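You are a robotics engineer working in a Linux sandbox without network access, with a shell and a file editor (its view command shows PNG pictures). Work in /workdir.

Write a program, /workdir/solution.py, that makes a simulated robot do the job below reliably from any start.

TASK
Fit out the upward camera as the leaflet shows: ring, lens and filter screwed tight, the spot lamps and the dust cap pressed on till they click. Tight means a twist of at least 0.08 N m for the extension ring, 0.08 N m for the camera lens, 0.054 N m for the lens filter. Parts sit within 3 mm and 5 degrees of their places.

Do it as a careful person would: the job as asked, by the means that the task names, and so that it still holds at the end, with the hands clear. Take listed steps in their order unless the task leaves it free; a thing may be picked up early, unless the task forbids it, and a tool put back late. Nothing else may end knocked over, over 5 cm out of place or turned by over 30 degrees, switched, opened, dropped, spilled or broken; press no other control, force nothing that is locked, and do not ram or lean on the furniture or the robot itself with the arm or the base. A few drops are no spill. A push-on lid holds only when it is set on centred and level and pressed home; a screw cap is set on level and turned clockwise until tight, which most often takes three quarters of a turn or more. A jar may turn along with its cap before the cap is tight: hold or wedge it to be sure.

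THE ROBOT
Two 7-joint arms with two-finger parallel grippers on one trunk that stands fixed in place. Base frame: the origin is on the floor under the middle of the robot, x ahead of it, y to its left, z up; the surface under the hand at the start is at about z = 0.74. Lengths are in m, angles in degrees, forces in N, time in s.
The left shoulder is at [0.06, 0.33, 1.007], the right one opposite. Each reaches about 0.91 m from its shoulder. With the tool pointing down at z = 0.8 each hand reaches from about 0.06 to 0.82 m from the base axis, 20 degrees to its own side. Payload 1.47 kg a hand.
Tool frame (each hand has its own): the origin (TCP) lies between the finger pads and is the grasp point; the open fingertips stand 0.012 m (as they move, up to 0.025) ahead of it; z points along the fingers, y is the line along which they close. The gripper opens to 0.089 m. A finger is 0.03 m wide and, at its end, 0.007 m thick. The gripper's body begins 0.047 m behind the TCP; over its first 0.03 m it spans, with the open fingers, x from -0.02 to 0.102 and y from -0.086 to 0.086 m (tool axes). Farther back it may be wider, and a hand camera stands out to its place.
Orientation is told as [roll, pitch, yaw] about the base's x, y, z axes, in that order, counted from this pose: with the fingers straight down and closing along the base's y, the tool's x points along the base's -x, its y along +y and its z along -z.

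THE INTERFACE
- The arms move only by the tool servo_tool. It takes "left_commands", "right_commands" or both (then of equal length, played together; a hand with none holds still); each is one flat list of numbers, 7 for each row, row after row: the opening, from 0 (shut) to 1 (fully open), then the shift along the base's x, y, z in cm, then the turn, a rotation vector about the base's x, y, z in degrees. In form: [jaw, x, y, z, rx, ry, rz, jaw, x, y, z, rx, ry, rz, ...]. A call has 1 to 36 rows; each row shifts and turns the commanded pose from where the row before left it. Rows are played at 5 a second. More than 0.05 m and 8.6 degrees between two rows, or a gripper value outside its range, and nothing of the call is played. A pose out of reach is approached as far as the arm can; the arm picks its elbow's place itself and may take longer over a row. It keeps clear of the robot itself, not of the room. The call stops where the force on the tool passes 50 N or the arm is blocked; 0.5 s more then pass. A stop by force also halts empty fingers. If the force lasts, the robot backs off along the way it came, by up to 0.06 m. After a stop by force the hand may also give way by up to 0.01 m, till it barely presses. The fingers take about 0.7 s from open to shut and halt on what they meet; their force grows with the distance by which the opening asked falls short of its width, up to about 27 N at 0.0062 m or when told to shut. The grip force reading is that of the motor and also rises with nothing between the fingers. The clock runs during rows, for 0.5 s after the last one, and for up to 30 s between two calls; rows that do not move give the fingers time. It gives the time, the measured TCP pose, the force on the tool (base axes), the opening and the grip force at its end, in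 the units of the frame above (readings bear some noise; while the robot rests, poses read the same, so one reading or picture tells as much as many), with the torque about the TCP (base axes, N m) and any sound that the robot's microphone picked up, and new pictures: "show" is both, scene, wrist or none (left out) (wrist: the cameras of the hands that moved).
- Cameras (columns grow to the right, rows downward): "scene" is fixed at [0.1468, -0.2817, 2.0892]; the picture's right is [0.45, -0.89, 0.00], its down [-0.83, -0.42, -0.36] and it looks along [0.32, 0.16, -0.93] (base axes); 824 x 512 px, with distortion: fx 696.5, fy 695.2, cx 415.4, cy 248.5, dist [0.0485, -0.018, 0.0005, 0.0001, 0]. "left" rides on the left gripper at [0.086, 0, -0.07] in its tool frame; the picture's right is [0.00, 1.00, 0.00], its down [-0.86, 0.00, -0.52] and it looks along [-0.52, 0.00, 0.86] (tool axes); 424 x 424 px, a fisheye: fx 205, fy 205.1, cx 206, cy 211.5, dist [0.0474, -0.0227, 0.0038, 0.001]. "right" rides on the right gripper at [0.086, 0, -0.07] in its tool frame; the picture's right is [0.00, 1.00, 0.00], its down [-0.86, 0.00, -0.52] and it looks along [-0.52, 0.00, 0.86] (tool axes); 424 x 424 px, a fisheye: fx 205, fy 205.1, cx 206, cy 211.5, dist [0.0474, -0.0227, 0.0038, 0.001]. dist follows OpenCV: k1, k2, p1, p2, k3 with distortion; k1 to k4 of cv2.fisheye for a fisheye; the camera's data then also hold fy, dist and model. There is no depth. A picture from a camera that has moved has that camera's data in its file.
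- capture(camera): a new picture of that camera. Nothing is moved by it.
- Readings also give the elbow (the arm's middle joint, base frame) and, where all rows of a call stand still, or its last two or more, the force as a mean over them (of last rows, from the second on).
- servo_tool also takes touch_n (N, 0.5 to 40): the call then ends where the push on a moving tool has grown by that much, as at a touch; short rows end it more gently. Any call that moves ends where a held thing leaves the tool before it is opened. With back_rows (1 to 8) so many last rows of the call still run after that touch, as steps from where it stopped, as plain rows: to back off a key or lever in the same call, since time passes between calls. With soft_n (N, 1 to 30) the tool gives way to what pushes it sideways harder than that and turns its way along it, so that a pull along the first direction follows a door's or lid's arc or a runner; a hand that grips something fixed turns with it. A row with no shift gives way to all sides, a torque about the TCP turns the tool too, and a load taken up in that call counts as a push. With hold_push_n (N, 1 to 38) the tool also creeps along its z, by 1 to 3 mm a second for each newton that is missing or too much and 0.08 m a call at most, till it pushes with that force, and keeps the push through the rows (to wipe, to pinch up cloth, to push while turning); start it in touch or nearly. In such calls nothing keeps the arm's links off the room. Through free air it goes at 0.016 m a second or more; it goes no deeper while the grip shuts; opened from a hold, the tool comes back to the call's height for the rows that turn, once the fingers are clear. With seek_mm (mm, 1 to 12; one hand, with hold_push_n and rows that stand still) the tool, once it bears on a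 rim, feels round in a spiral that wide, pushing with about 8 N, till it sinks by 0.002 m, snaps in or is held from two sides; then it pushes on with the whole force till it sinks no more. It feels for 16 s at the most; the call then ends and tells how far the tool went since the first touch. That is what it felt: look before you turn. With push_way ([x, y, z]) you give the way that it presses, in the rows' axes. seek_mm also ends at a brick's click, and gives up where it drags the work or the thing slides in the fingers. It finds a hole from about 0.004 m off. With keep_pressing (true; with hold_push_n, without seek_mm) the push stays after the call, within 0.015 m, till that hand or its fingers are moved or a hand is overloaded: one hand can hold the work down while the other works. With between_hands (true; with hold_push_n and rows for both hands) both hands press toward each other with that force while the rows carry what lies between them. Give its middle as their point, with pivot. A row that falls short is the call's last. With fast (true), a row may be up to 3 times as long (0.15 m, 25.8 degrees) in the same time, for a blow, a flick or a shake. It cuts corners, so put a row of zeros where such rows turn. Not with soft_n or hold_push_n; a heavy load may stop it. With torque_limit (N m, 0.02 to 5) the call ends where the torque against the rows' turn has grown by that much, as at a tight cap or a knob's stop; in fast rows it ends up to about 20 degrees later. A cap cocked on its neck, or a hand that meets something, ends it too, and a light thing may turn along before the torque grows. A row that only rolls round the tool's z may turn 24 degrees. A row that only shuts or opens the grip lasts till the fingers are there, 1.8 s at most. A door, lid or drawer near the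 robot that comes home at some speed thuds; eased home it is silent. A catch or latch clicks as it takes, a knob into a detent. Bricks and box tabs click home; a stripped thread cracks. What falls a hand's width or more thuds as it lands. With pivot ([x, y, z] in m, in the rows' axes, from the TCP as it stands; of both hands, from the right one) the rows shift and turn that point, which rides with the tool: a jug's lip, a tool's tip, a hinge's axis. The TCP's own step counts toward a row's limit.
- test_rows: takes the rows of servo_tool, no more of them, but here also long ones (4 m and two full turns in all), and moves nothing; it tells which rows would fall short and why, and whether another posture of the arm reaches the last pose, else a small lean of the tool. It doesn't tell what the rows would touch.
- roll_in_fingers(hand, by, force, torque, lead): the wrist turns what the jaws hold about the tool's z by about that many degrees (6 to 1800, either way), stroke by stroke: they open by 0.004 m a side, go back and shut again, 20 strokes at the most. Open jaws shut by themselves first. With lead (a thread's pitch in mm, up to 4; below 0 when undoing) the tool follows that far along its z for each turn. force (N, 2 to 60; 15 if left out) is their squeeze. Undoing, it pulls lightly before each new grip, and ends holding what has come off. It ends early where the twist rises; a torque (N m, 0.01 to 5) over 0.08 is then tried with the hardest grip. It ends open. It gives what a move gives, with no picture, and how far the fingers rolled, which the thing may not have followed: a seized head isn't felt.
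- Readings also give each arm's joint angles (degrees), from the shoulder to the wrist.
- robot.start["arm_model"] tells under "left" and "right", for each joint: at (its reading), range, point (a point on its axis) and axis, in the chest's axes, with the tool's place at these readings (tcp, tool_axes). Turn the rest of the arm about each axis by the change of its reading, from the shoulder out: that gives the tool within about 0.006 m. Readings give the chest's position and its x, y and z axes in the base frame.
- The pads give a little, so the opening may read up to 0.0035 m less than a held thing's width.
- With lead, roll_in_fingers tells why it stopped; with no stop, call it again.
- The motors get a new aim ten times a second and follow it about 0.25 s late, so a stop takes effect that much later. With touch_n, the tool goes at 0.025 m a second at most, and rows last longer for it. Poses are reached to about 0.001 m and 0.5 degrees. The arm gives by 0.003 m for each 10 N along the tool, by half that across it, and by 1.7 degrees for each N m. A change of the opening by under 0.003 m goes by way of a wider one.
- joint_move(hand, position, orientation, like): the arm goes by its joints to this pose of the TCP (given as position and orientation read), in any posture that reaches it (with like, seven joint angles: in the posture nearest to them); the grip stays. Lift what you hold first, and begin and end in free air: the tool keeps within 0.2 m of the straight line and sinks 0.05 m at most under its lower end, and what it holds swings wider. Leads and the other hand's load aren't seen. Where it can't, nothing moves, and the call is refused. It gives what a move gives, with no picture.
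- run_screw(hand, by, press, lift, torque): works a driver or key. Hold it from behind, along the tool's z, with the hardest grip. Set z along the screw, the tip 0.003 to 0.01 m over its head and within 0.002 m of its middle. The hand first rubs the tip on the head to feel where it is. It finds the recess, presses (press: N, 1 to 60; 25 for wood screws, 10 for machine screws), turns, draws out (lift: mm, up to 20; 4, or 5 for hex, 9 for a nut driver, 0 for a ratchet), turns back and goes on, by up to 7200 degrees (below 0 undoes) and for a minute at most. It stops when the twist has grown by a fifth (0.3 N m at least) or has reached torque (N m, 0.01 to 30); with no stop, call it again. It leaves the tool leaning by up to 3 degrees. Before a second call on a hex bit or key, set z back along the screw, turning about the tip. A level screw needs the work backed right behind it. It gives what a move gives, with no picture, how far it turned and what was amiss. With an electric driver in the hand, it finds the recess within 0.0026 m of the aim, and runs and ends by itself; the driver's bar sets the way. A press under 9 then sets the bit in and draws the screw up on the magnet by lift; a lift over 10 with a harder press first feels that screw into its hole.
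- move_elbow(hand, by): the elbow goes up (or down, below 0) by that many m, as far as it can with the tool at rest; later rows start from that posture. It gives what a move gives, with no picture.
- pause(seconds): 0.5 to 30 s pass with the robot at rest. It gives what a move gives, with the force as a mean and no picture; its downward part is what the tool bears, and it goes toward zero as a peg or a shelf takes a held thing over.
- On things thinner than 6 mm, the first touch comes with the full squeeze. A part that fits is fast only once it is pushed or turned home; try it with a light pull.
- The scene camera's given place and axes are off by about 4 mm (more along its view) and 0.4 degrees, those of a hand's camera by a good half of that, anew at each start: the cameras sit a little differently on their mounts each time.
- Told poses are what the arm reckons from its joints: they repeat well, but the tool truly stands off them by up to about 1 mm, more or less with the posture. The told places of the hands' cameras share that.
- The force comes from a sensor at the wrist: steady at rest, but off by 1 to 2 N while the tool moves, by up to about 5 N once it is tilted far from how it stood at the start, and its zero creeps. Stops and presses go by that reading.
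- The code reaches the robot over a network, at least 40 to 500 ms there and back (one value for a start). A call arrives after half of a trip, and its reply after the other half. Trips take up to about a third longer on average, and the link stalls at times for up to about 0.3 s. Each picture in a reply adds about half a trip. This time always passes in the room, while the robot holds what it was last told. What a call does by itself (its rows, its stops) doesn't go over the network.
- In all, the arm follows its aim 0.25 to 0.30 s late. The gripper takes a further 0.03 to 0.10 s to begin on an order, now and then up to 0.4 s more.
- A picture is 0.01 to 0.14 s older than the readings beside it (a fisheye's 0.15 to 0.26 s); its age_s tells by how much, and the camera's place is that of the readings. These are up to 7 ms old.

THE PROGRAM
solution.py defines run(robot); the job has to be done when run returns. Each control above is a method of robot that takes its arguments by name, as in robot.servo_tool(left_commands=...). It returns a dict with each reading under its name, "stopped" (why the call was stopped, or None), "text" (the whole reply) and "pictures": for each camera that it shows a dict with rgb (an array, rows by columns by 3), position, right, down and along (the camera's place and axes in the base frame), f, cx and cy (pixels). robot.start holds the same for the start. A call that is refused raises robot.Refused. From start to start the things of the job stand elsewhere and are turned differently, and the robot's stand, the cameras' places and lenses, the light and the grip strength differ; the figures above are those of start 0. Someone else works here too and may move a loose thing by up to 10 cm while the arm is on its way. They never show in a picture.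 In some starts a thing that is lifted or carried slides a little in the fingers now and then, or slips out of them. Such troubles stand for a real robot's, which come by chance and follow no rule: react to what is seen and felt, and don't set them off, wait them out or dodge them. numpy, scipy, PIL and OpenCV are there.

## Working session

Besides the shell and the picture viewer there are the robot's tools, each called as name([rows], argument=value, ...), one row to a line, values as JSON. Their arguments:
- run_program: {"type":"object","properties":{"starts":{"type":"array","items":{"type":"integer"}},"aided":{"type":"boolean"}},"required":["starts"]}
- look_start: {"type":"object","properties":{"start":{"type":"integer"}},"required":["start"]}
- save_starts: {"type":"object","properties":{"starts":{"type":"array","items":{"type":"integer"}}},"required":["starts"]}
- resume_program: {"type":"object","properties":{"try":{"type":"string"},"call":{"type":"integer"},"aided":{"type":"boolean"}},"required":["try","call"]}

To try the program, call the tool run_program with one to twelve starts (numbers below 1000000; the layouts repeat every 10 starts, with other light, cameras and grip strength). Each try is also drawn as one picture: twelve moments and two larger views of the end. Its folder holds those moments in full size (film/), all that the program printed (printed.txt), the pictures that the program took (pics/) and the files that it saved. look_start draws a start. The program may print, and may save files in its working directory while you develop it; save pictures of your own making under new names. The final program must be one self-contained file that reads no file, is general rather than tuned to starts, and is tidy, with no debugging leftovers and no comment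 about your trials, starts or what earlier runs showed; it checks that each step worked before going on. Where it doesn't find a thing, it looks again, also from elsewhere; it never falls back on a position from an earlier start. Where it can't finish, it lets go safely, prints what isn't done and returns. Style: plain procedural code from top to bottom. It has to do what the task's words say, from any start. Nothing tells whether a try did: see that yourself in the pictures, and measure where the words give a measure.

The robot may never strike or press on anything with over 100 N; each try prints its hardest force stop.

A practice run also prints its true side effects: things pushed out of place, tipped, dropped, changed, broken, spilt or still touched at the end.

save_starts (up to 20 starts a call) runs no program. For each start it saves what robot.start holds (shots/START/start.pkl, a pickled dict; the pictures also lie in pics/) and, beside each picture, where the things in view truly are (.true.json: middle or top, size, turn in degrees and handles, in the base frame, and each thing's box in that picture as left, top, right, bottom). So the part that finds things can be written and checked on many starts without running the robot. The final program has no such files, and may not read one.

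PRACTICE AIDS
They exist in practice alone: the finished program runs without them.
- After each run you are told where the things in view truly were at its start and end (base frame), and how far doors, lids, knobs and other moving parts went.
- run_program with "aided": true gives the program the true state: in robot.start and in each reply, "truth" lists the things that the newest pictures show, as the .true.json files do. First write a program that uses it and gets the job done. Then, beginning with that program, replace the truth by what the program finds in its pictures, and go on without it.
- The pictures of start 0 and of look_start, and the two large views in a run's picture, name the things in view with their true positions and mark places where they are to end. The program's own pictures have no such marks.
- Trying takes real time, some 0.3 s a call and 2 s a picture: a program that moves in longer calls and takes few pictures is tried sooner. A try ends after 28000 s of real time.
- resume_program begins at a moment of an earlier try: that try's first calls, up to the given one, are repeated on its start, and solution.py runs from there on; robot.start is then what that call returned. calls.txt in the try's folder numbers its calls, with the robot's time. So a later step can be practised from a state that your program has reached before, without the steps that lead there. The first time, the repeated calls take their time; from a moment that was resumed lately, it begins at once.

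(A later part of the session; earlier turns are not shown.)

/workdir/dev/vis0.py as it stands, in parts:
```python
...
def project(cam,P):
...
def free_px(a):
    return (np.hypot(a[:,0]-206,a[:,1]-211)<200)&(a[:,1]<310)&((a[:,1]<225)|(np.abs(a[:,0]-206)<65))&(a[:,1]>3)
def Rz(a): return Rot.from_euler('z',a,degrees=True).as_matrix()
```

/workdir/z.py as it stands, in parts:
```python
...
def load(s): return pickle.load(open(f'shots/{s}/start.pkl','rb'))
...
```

View /workdir/v/b.png

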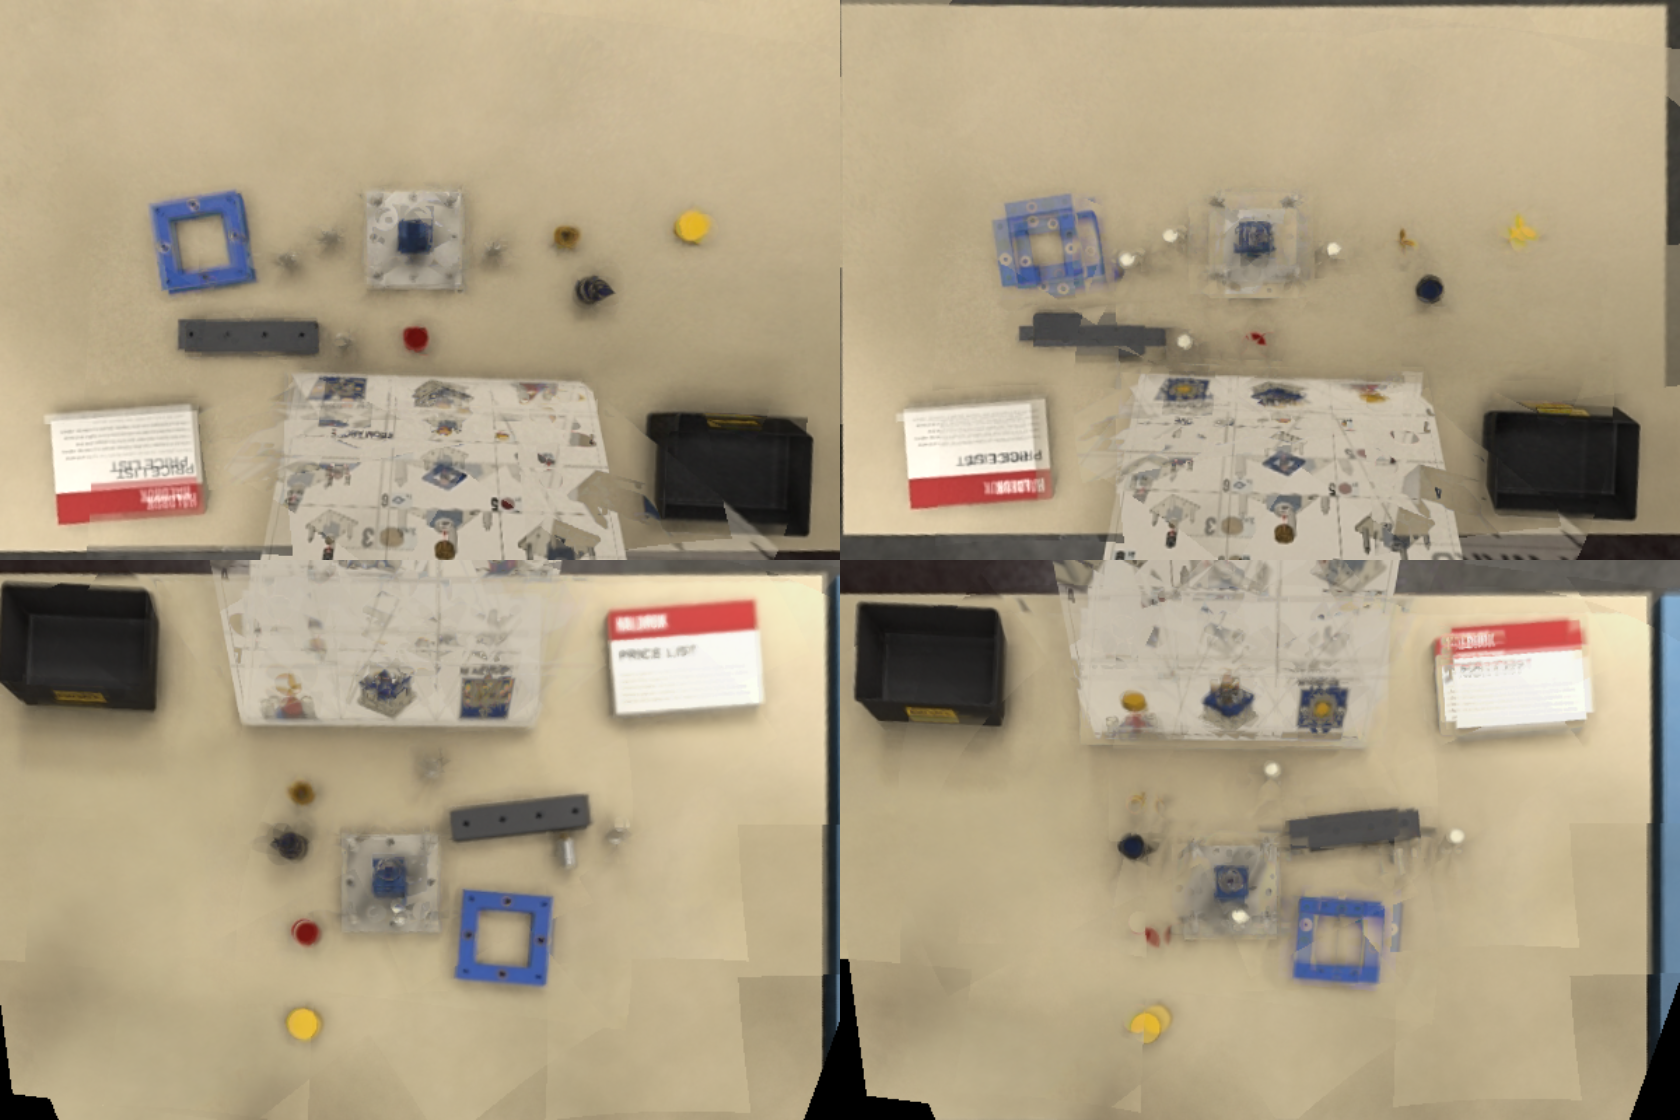

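View /workdir/start0/pics/000_scene.png

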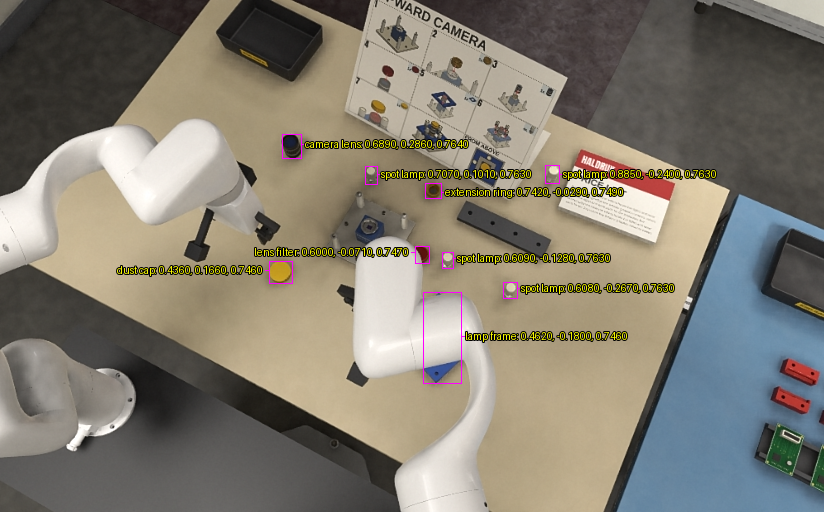

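```bash
cd /workdir && python3 - <<'E'
import pickle,numpy as np
for s in range(20,30):
    V=pickle.load(open(f'runs/010_start{s}/survey.pkl','rb'))
    T={}
    for v in V:
        for t in v[3]:
            T[(t['name'],tuple(np.round(t['centre'][:2],2)))]=t
    print('L',s%10)
    for k,t in sorted(T.items()): print('   ',t['name'],t['centre'],t['yaw'],t.get('tilt'))
print(V[0][3][0]); print({k:v for k,v in V[1][2].items() if k!='rgb'})
E
```

```text
L 0
    black antistatic tote [0.91, 0.47, 0.767] -93.0 0
    camera lens [0.689, 0.286, 0.764] 95.0 0
    dust cap [0.436, 0.166, 0.746] 111.0 0
    extension ring [0.742, -0.029, 0.749] -44.0 0
    lamp frame [0.462, -0.18, 0.746] -20.0 0
    lamp holder [0.73, -0.2, 0.748] -90.0 0
    leaflet [0.909, 0.02, 0.873] -94.0 0
    lens filter [0.6, -0.071, 0.747] -26.0 0
    price list book [0.91, -0.38, 0.748] -86.0 0
    spot lamp [0.608, -0.267, 0.763] 162.0 0
    spot lamp [0.609, -0.128, 0.763] -30.0 0
    spot lamp [0.707, 0.101, 0.763] -127.0 0
    spot lamp [0.885, -0.24, 0.763] -51.0 0
L 1
    black antistatic tote [0.39, -0.42, 0.767] 87.0 0
    camera lens [0.635, -0.242, 0.764] 127.0 0
    dust cap [0.726, -0.39, 0.746] -1.0 0
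    extension ring [0.711, -0.209, 0.749] 107.0 0
    lamp frame [0.705, 0.318, 0.746] 9.0 0
    lamp holder [0.57, 0.25, 0.748] 90.0 0
    leaflet [0.416, -0.018, 0.873] 88.0 0
    lens filter [0.566, 0.009, 0.747] 143.0 0
    price list book [0.39, 0.43, 0.748] 94.0 0
    spot lamp [0.561, 0.112, 0.763] 54.0 0
    spot lamp [0.68, 0.191, 0.763] 77.0 0
    spot lamp [0.693, -0.105, 0.763] -86.0 0
    spot lamp [0.713, 0.13, 0.763] -51.0 0
L 2
    black antistatic tote [0.96, 0.42, 0.767] -93.0 0
    camera lens [0.673, 0.264, 0.764] 58.0 0
    dust cap [0.753, 0.138, 0.746] -49.0 0
    extension ring [0.679, 0.122, 0.749] 92.0 0
    lamp frame [0.616, -0.308, 0.746] -178.0 0
    lamp holder [0.78, -0.25, 0.748] -90.0 0
    leaflet [0.965, -0.035, 0.873] -93.0 0
    lens filter [0.62, 0.132, 0.747] -74.0 0
    spot lamp [0.669, -0.118, 0.763] -92.0 0
    spot lamp [0.714, -0.271, 0.763] -116.0 0
    spot lamp [0.749, 0.067, 0.763] 153.0 0
    spot lamp [0.807, -0.031, 0.763] -147.0 0
L 3
    black antistatic tote [0.91, 0.07, 0.767] -93.0 0
    camera lens [0.55, -0.088, 0.764] -67.0 0
    dust cap [0.687, -0.048, 0.746] 109.0 0
    extension ring [0.449, -0.404, 0.749] -88.0 0
    lamp frame [0.48, -0.533, 0.746] -7.0 0
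    lamp holder [0.745, -0.567, 0.748] -87.0 0
    leaflet [0.908, -0.412, 0.873] -92.0 0
    lens filter [0.694, -0.358, 0.747] 56.0 0
    spot lamp [0.583, -0.678, 0.763] 119.0 0
    spot lamp [0.65, -0.519, 0.751] -75.0 90
    spot lamp [0.665, -0.728, 0.763] -107.0 0
    spot lamp [0.696, -0.665, 0.751] -86.0 90
L 4
    camera lens [0.62, 0.267, 0.764] -138.0 0
    dust cap [0.543, 0.19, 0.746] -126.0 0
    extension ring [0.637, 0.336, 0.749] 177.0 0
    lamp frame [0.539, -0.153, 0.746] -102.0 0
    lamp holder [0.78, -0.15, 0.748] -90.0 0
    leaflet [0.973, 0.086, 0.873] -91.0 0
    lens filter [0.757, 0.268, 0.747] 36.0 0
    price list book [0.96, -0.33, 0.748] -86.0 0
    spot lamp [0.713, -0.02, 0.763] 35.0 0
    spot lamp [0.724, -0.2, 0.763] -95.0 0
    spot lamp [0.715, 0.187, 0.763] 76.0 0
    spot lamp [0.753, 0.084, 0.763] 41.0 0
L 5
    black antistatic tote [0.91, 0.47, 0.767] -93.0 0
    camera lens [0.642, 0.181, 0.764] 113.0 0
    dust cap [0.388, 0.166, 0.746] 168.0 0
    extension ring [0.719, 0.168, 0.749] 71.0 0
    lamp frame [0.511, -0.122, 0.746] 175.0 0
    lamp holder [0.682, -0.144, 0.748] -84.0 0
    leaflet [0.915, 0.042, 0.873] -91.0 0
    lens filter [0.519, 0.162, 0.747] 153.0 0
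    price list book [0.91, -0.38, 0.748] -86.0 0
    spot lamp [0.541, 0.027, 0.771] 154.0 0
    spot lamp [0.635, -0.212, 0.751] -84.0 90
    spot lamp [0.656, -0.282, 0.763] 53.0 0
    spot lamp [0.753, -0.018, 0.763] 105.0 0
L 6
    black antistatic tote [0.91, 0.47, 0.767] -93.0 0
    camera lens [0.67, 0.308, 0.764] 7.0 0
    dust cap [0.565, 0.164, 0.746] 159.0 0
    extension ring [0.598, 0.342, 0.749] -15.0 0
    lamp frame [0.486, -0.167, 0.746] 63.0 0
    lamp holder [0.701, -0.167, 0.748] -92.0 0
    leaflet [0.899, 0.064, 0.873] -89.0 0
    lens filter [0.712, 0.218, 0.747] -122.0 0
    price list book [0.91, -0.38, 0.748] -86.0 0
    spot lamp [0.629, -0.326, 0.763] -143.0 0
    spot lamp [0.7, 0.088, 0.763] -127.0 0
    spot lamp [0.724, -0.047, 0.763] 62.0 0
    spot lamp [0.757, -0.159, 0.751] -106.0 90
L 7
    black antistatic tote [0.91, 0.47, 0.767] -93.0 0
    camera lens [0.6, 0.256, 0.764] -18.0 0
    dust cap [0.441, 0.056, 0.746] 98.0 0
    extension ring [0.657, 0.181, 0.749] -65.0 0
    lamp frame [0.504, -0.218, 0.746] 2.0 0
    lamp holder [0.73, -0.2, 0.748] -90.0 0
    leaflet [0.898, 0.096, 0.873] -82.0 0
    lens filter [0.728, 0.028, 0.747] -118.0 0
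    price list book [0.91, -0.38, 0.748] -86.0 0
    spot lamp [0.492, 0.12, 0.763] -47.0 0
    spot lamp [0.649, -0.189, 0.763] -100.0 0
    spot lamp [0.661, -0.089, 0.763] -124.0 0
    spot lamp [0.676, -0.319, 0.763] 178.0 0
L 8
    camera lens [0.641, 0.201, 0.764] 170.0 0
    dust cap [0.529, 0.227, 0.746] 43.0 0
    extension ring [0.68, 0.13, 0.749] 88.0 0
    lamp frame [0.538, -0.253, 0.746] -74.0 0
    lamp holder [0.73, -0.2, 0.748] -90.0 0
    leaflet [0.877, 0.089, 0.873] -91.0 0
    lens filter [0.721, 0.061, 0.747] 176.0 0
    price list book [0.91, -0.38, 0.748] -86.0 0
    spot lamp [0.516, -0.092, 0.763] -114.0 0
    spot lamp [0.581, -0.088, 0.763] -14.0 0
    spot lamp [0.662, -0.129, 0.763] 157.0 0
    spot lamp [0.732, 0.177, 0.763] 144.0 0
L 9
    black antistatic tote [0.91, 0.37, 0.767] -93.0 0
    camera lens [0.668, 0.058, 0.764] 133.0 0
    dust cap [0.547, 0.171, 0.746] 54.0 0
    extension ring [0.648, 0.277, 0.749] -149.0 0
    lamp frame [0.403, -0.221, 0.746] 95.0 0
    lamp holder [0.73, -0.3, 0.748] -90.0 0
    leaflet [0.911, -0.069, 0.873] -88.0 0
    lens filter [0.742, 0.125, 0.747] -178.0 0
    price list book [0.91, -0.48, 0.748] -86.0 0
    spot lamp [0.638, -0.271, 0.763] -54.0 0
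    spot lamp [0.664, -0.053, 0.763] 36.0 0
    spot lamp [0.686, -0.161, 0.763] 87.0 0
    spot lamp [0.761, -0.437, 0.763] -24.0 0
{'name': 'lamp frame', 'centre': [0.403, -0.221, 0.746], 'size': [0.128, 0.128, 0.012], 'yaw': 95.0, 'tilt': 0, 'foot_top_z': [0.74, 0.752]}
{'position': array([0.4788, 0.179 , 1.1712]), 'right': array([-3.349e-01, -9.422e-01,  3.000e-04]), 'down': array([-0.9422,  0.3349,  0.0017]), 'along': array([-1.7e-03,  3.0e-04, -1.0e+00]), 'f': 205.0, 'cx': 206.0, 'cy': 211.5, 'fy': 205.1, 'dist': array([ 0.0474, -0.0227,  0.0038,  0.001 ]), 'model': 'fisheye', 'age_s': 0.222}
```

```bash
cd /workdir && cat > dev/col.py <<'E'
exec(open('dev/vis0.py').read())
import glob,collections
np.set_printoptions(precision=2,suppress=True,linewidth=170)
D=collections.defaultdict(list)
for f in sorted(glob.glob('runs/010_start*/survey.pkl')):
    V=pickle.load(open(f,'rb')); T={}
    for v in V:
        for t in v[3]: T[(t['name'],tuple(np.round(t['centre'][:2],2)))]=t
    sc=V[0][2]; c0=sc['position']+sc['along']*(0.74-sc['position'][2])/sc['along'][2]
    X,Y=np.meshgrid(np.arange(.45,.8,.01),c0[1]+np.arange(-.4,.4,.01)); P=np.stack([X,Y,0*X+.74],-1).reshape(-1,3)
    tb=[]
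    for v in V:
        c=v[2]
        def smp(P):
            a=project(c,P).astype(np.float32); ok=free_px(a) if v[0]!='scene' else (a[:,0]>0)&(a[:,0]<823)&(a[:,1]>0)&(a[:,1]<511)
            return cv2.remap(c['rgb'].astype(np.float32),a[None,:,0],a[None,:,1],cv2.INTER_LINEAR)[0][ok]
        tab=np.median(smp(P),0); tb.append(tab)
        def add(n,P):
            s=np.log((smp(np.array(P,float).reshape(-1,3))/tab+.05)/1.05); D[n]+=list(np.c_[s[:,1],s[:,1]-s[:,0],s[:,2]-s[:,0]])
        add('table',P[::7])
        for t in T.values():
            p=np.array(t['centre']); n=t['name']
            if n=='lamp frame': p=p+Rz(t['yaw'])@[.052,.025,.006]
            if n=='spot lamp' and t['tilt']==0: add('lamptop',p+[0,0,.0235])
            if n=='spot lamp' and t['tilt']: n='lying'
            if n=='leaflet': p=p+Rz(t['yaw'])@[0.075,-.02,0]
            add(n,p)
    print(f[9:16],c0[:2],np.array(tb)[[0,1,-1]].round().ravel())
for n,d in D.items(): print(n.ljust(22),np.percentile(d,[5,25,50,75,95],axis=0).T.ravel())
E
python3 dev/col.py; python3 -c "
import pickle,numpy as np
d=pickle.load(open('/workdir/shots/0/start.pkl','rb'))
for k,v in d['arm_model'].items(): print(k,v)
for s in range(20):
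  d=pickle.load(open(f'/workdir/shots/{s}/start.pkl','rb')); print(s,d['chest position'],d['chest axes'][0],d['left_position'],d['right_position'])
" | cut -c1-1100
```

```text
start16 [0.6  0.14] [177. 161. 128. 151. 135. 104. 153. 145. 118.]
start20 [ 0.54 -0.04] [140. 131. 109. 135. 131. 112. 139. 130. 106.]
start21 [0.56 0.03] [155. 147. 118. 134. 128. 108. 164. 154. 127.]
start22 [0.68 0.02] [172. 144. 112. 148. 137. 111. 161. 148. 127.]
start23 [ 0.71 -0.2 ] [150. 137. 108. 162. 149. 117. 159. 147. 115.]
start24 [ 0.62 -0.  ] [167. 155. 125. 182. 170. 141. 149. 139. 117.]
start25 [ 0.61 -0.01] [184. 162. 127. 148. 132. 106. 185. 171. 139.]
start26 [ 0.6  -0.02] [160. 148. 121. 143. 132. 108. 174. 157. 122.]
start27 [0.54 0.02] [158. 146. 121. 158. 144. 116. 157. 145. 118.]
start28 [ 0.57 -0.06] [197. 179. 147. 154. 143. 118. 164. 148. 121.]
start29 [ 0.49 -0.12] [162. 151. 123. 164. 147. 118. 158. 148. 117.]
start31 [ 0.6  -0.07] [149. 139. 115. 160. 147. 120. 144. 133. 109.]
table                  [-0.71 -0.13  0.    0.07  0.14 -0.02 -0.    0.    0.01  0.11 -0.04 -0.02 -0.    0.02  0.43]
lamp frame             [-0.63 -0.57 -0.51 -0.45 -0.3   0.25  0.33  0.39  0.42  0.48  0.84  1.03  1.14  1.18  1.27]
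extension ring         [-1.19 -0.99 -0.86 -0.72 -0.57 -0.26 -0.2  -0.1  -0.05 -0.01 -1.39 -0.94 -0.39 -0.14 -0.03]
camera lens            [-1.53 -1.43 -1.31 -1.1  -0.51 -0.02  0.01  0.08  0.17  0.27 -0.04  0.06  0.34  0.67  0.91]
lens filter            [-2.02 -1.92 -1.83 -1.63 -1.28 -1.51 -1.4  -1.3  -1.17 -0.78 -1.55 -1.43 -1.29 -1.17 -0.72]
lying                  [-0.2  -0.08  0.06  0.22  0.39  0.05  0.05  0.06  0.06  0.07  0.17  0.19  0.2   0.22  0.24]
lamptop                [0.07 0.28 0.33 0.37 0.45 0.03 0.04 0.05 0.05 0.06 0.06 0.09 0.1  0.12 0.15]
spot lamp              [-0.41 -0.3  -0.23 -0.03  0.32 -0.01  0.    0.01  0.03  0.05 -0.02  0.01  0.03  0.09  0.12]
dust cap               [-0.03  0.05  0.1   0.14  0.16 -0.14 -0.13 -0.13 -0.12 -0.11 -1.61 -1.39 -1.18 -1.03 -0.76]
black antistatic tote  [-1.48 -1.44 -1.38 -1.36 -1.27  0.01  0.04  0.05  0.06  0.07  0.18  0.2   0.22  0.23  0.25]
leaflet                [0.08 0.13 0.16 0.19 0.22 0.03 0.03 0.04 0.04 0.04 0.12 0.14 0.15 0.16 0.17]
lamp holder            [-0.8  -0.74 -0.68 -0.64 -0.58  0.05  0.06  0.07  0.08  0.09  0.23  0.25  0.26  0.27  0.28]
price list book        [0.32 0.4  0.43 0.45 0.47 0.06 0.06 0.06 0.07 0.09 0.2  0.21 0.22 0.23 0.27]
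left {'at': [38.72, -16.4, -14.87, 126.15, -4.45, 69.82, -154.03], 'range': [[-175.0, 175.0], [-116.0, 118.0], [-175.0, 175.0], [-3.0, 181.0], [-175.0, 175.0], [-95.0, 178.0], [-175.0, 175.0]], 'point': [[0.06, 0.33, 0.0], [0.06, 0.33, 0.0], [-0.0045, 0.3817, 0.2811], [0.0419, 0.3618, 0.2954], [0.3575, 0.2148, 0.2495], [0.3575, 0.2148, 0.2495], [0.4258, 0.1816, 0.1525]], 'axis': [[0.0, 0.0, -1.0], [0.6255, 0.7803, 0.0], [0.2203, -0.1766, -0.9593], [0.4124, 0.9081, -0.0724], [-0.8437, 0.4107, 0.3456], [0.4379, 0.899, 0.0004], [0.0005, -0.0007, 1.0]], 'slides': [False, False, False, False, False, False, False], 'tcp': [0.4257, 0.1817, 0.0027], 'tool_axes': [[-1.0, 0.0, 0.0005], [0.0, 1.0, 0.0007], [-0.0005, 0.0007, -1.0]]}
right {'at': [58.21, -25.25, -20.51, 118.15, -8.64, 85.67, -139.77], 'range': [[-175.0, 175.0], [-116.0, 118.0], [-175.0, 175.0], [-3.0, 181.0], [-175.0, 175.0], [-95.0, 178.0], [-175.0, 175.0]], 'point': [[0.06, -0.33, 0.0], [0.06, -0.33, 0.0], [-0.0058, -0.4362, 0.265], [0.0332, -0.4081, 0.286], [0.3061, -0.193, 0.3369], [0.3061, -0.193, 0.3369], [0.3643, -0.1439, 0.24]], 'axis': [[0.0, 0.0, 1.0], [-0.85, 0.5267, 0.0], [-0.2247, -0.3626, 0.9045], [-0.6292, 0.7627, 0.1495], [0.7621, 0.6432, -0.0744], [-0.645, 0.7642, -0.0004], [0.0012, 0.0004, -1.0]], 'slides': [False, False, False, False, False, False, False], 'tcp': [0.3644, -0.1439, 0.0902], 'tool_axes': [[-1.0, 0.0011, -0.0012], [0.0011, 1.0, 0.0004], [0.0012, 0.0004, -1.0]]}
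0 [-0.0, 0.0, 1.007] [1.0, -0.0002, 0.0] [0.4257, 0.1816, 1.0098] [0.3646, -0.144, 1.0972]
1 [0.0, -0.0001, 1.007] [1.0, 0.0004, 0.0] [0.4396, 0.1428, 1.0134] [0.3385, -0.6179, 1.0109]
2 [0.0001, 0.0, 1.0069] [1.0, -0.0002, 0.0] [0.4122, 0.2093, 1.0704] [0.373, -0.1186, 1.1131]
3 [-0.0001, -0.0001, 1.007] [1.0, -0.0002, 0.0] [0.4625, -0.0071, 1.1114] [0.3548, -0.399, 1.0954]
4 [-0.0, -0.0002, 1.007] [1.0, 0.0, 0.0] [0.4071, 0.2207, 1.0306] [0.3762, -0.106, 1.1103]
5 [0.0001, -0.0, 1.0071] [1.0, -0.0002, 0.0] [0.4187, 0.1978, 1.03] [0.4223, -0.1908, 1.0783]
6 [0.0, -0.0001, 1.0069] [1.0, -0.0002, 0.0] [0.445, 0.1283, 1.0117] [0.4359, -0.1552, 1.0492]
7 [0.0, -0.0, 1.007] [1.0, -0.0002, 0.0] [0.4437, 0.219, 1.0588] [0.4246, -0.1848, 1.0172]
8 [0.0001, 0.0, 1.0069] [1.0, -0.0002, 0.0] [0.4008, 0.2316, 1.084] [0.428, -0.1766, 1.0651]
9 [-0.0002, -0.0, 1.007] [1.0, -0.0002, 0.0] [0.3838, 0.0769, 1.0718] [0.3834, -0.2595, 1.1155]
10 [-0.0, 0.0, 1.0069] [1.0, -0.0002, 0.0] [0.426, 0.1804, 1.0155] [0.4281, -0.1763, 1.0196]
11 [-0.0001, 0.0002, 1.007] [1.0, 0.0004, 0.0] [0.4461, 0.1226, 1.0075] [0.412, -0.212, 1.0573]
12 [0.0001, 0.0, 1.0072] [1.0, -0.0002, 0.0] [0.4671, 0.2257, 1.0113] [0.4336, -0.2311, 1.0596]
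13 [0.0001, -0.0, 1.0069] [1.0, 0.0, 0.0] [0.4622, -0.0203, 1.0296] [0.1863, -0.7104, 1.0341]
14 [-0.0001, -0.0, 1.007] [1.0, -0.0002, 0.0] [0.4652, 0.2756, 1.0258] [0.4338, -0.1609, 1.0326]
15 [-0.0001, 0.0, 1.0068] [1.0, -0.0002, 0.0] [0.3659, 0.1395, 1.1086] [0.362, -0.15, 1.1001]
16 [-0.0, -0.0001, 1.007] [1.0, 0.0, 0.0] [0.4414, 0.1393, 1.0139] [0.3582, -0.1587, 1.1092]
17 [0.0002, -0.0001, 1.0071] [1.0, -0.0002, 0.0] [0.4182, 0.1971, 1.0289] [0.3718, -0.1232, 1.089]
18 [0.0, -0.0, 1.0072] [1.0, -0.0002, 0.0] [0.3965, 0.239, 1.072] [0.4495, -0.109, 1.0495]
19 [0.0, -0.0001, 1.007] [1.0, -0.0002, 0.0] [0.4418, 0.1358, 1.0213] [0.4347, -0.2685, 1.1155]
```

```bash
cd /workdir && python3 - <<'E'
import pickle,cv2,numpy as np
rows=[]
for s in (20,23,31):
    V=pickle.load(open(f'runs/010_start{s}/survey.pkl','rb'))
    rows.append(np.hstack([v[2]['rgb'][:,:,::-1] for v in [V[2],V[3],V[4],V[6]]]))
cv2.imwrite('v/a.png',np.vstack(rows))
E
```

```text
(no output)
```

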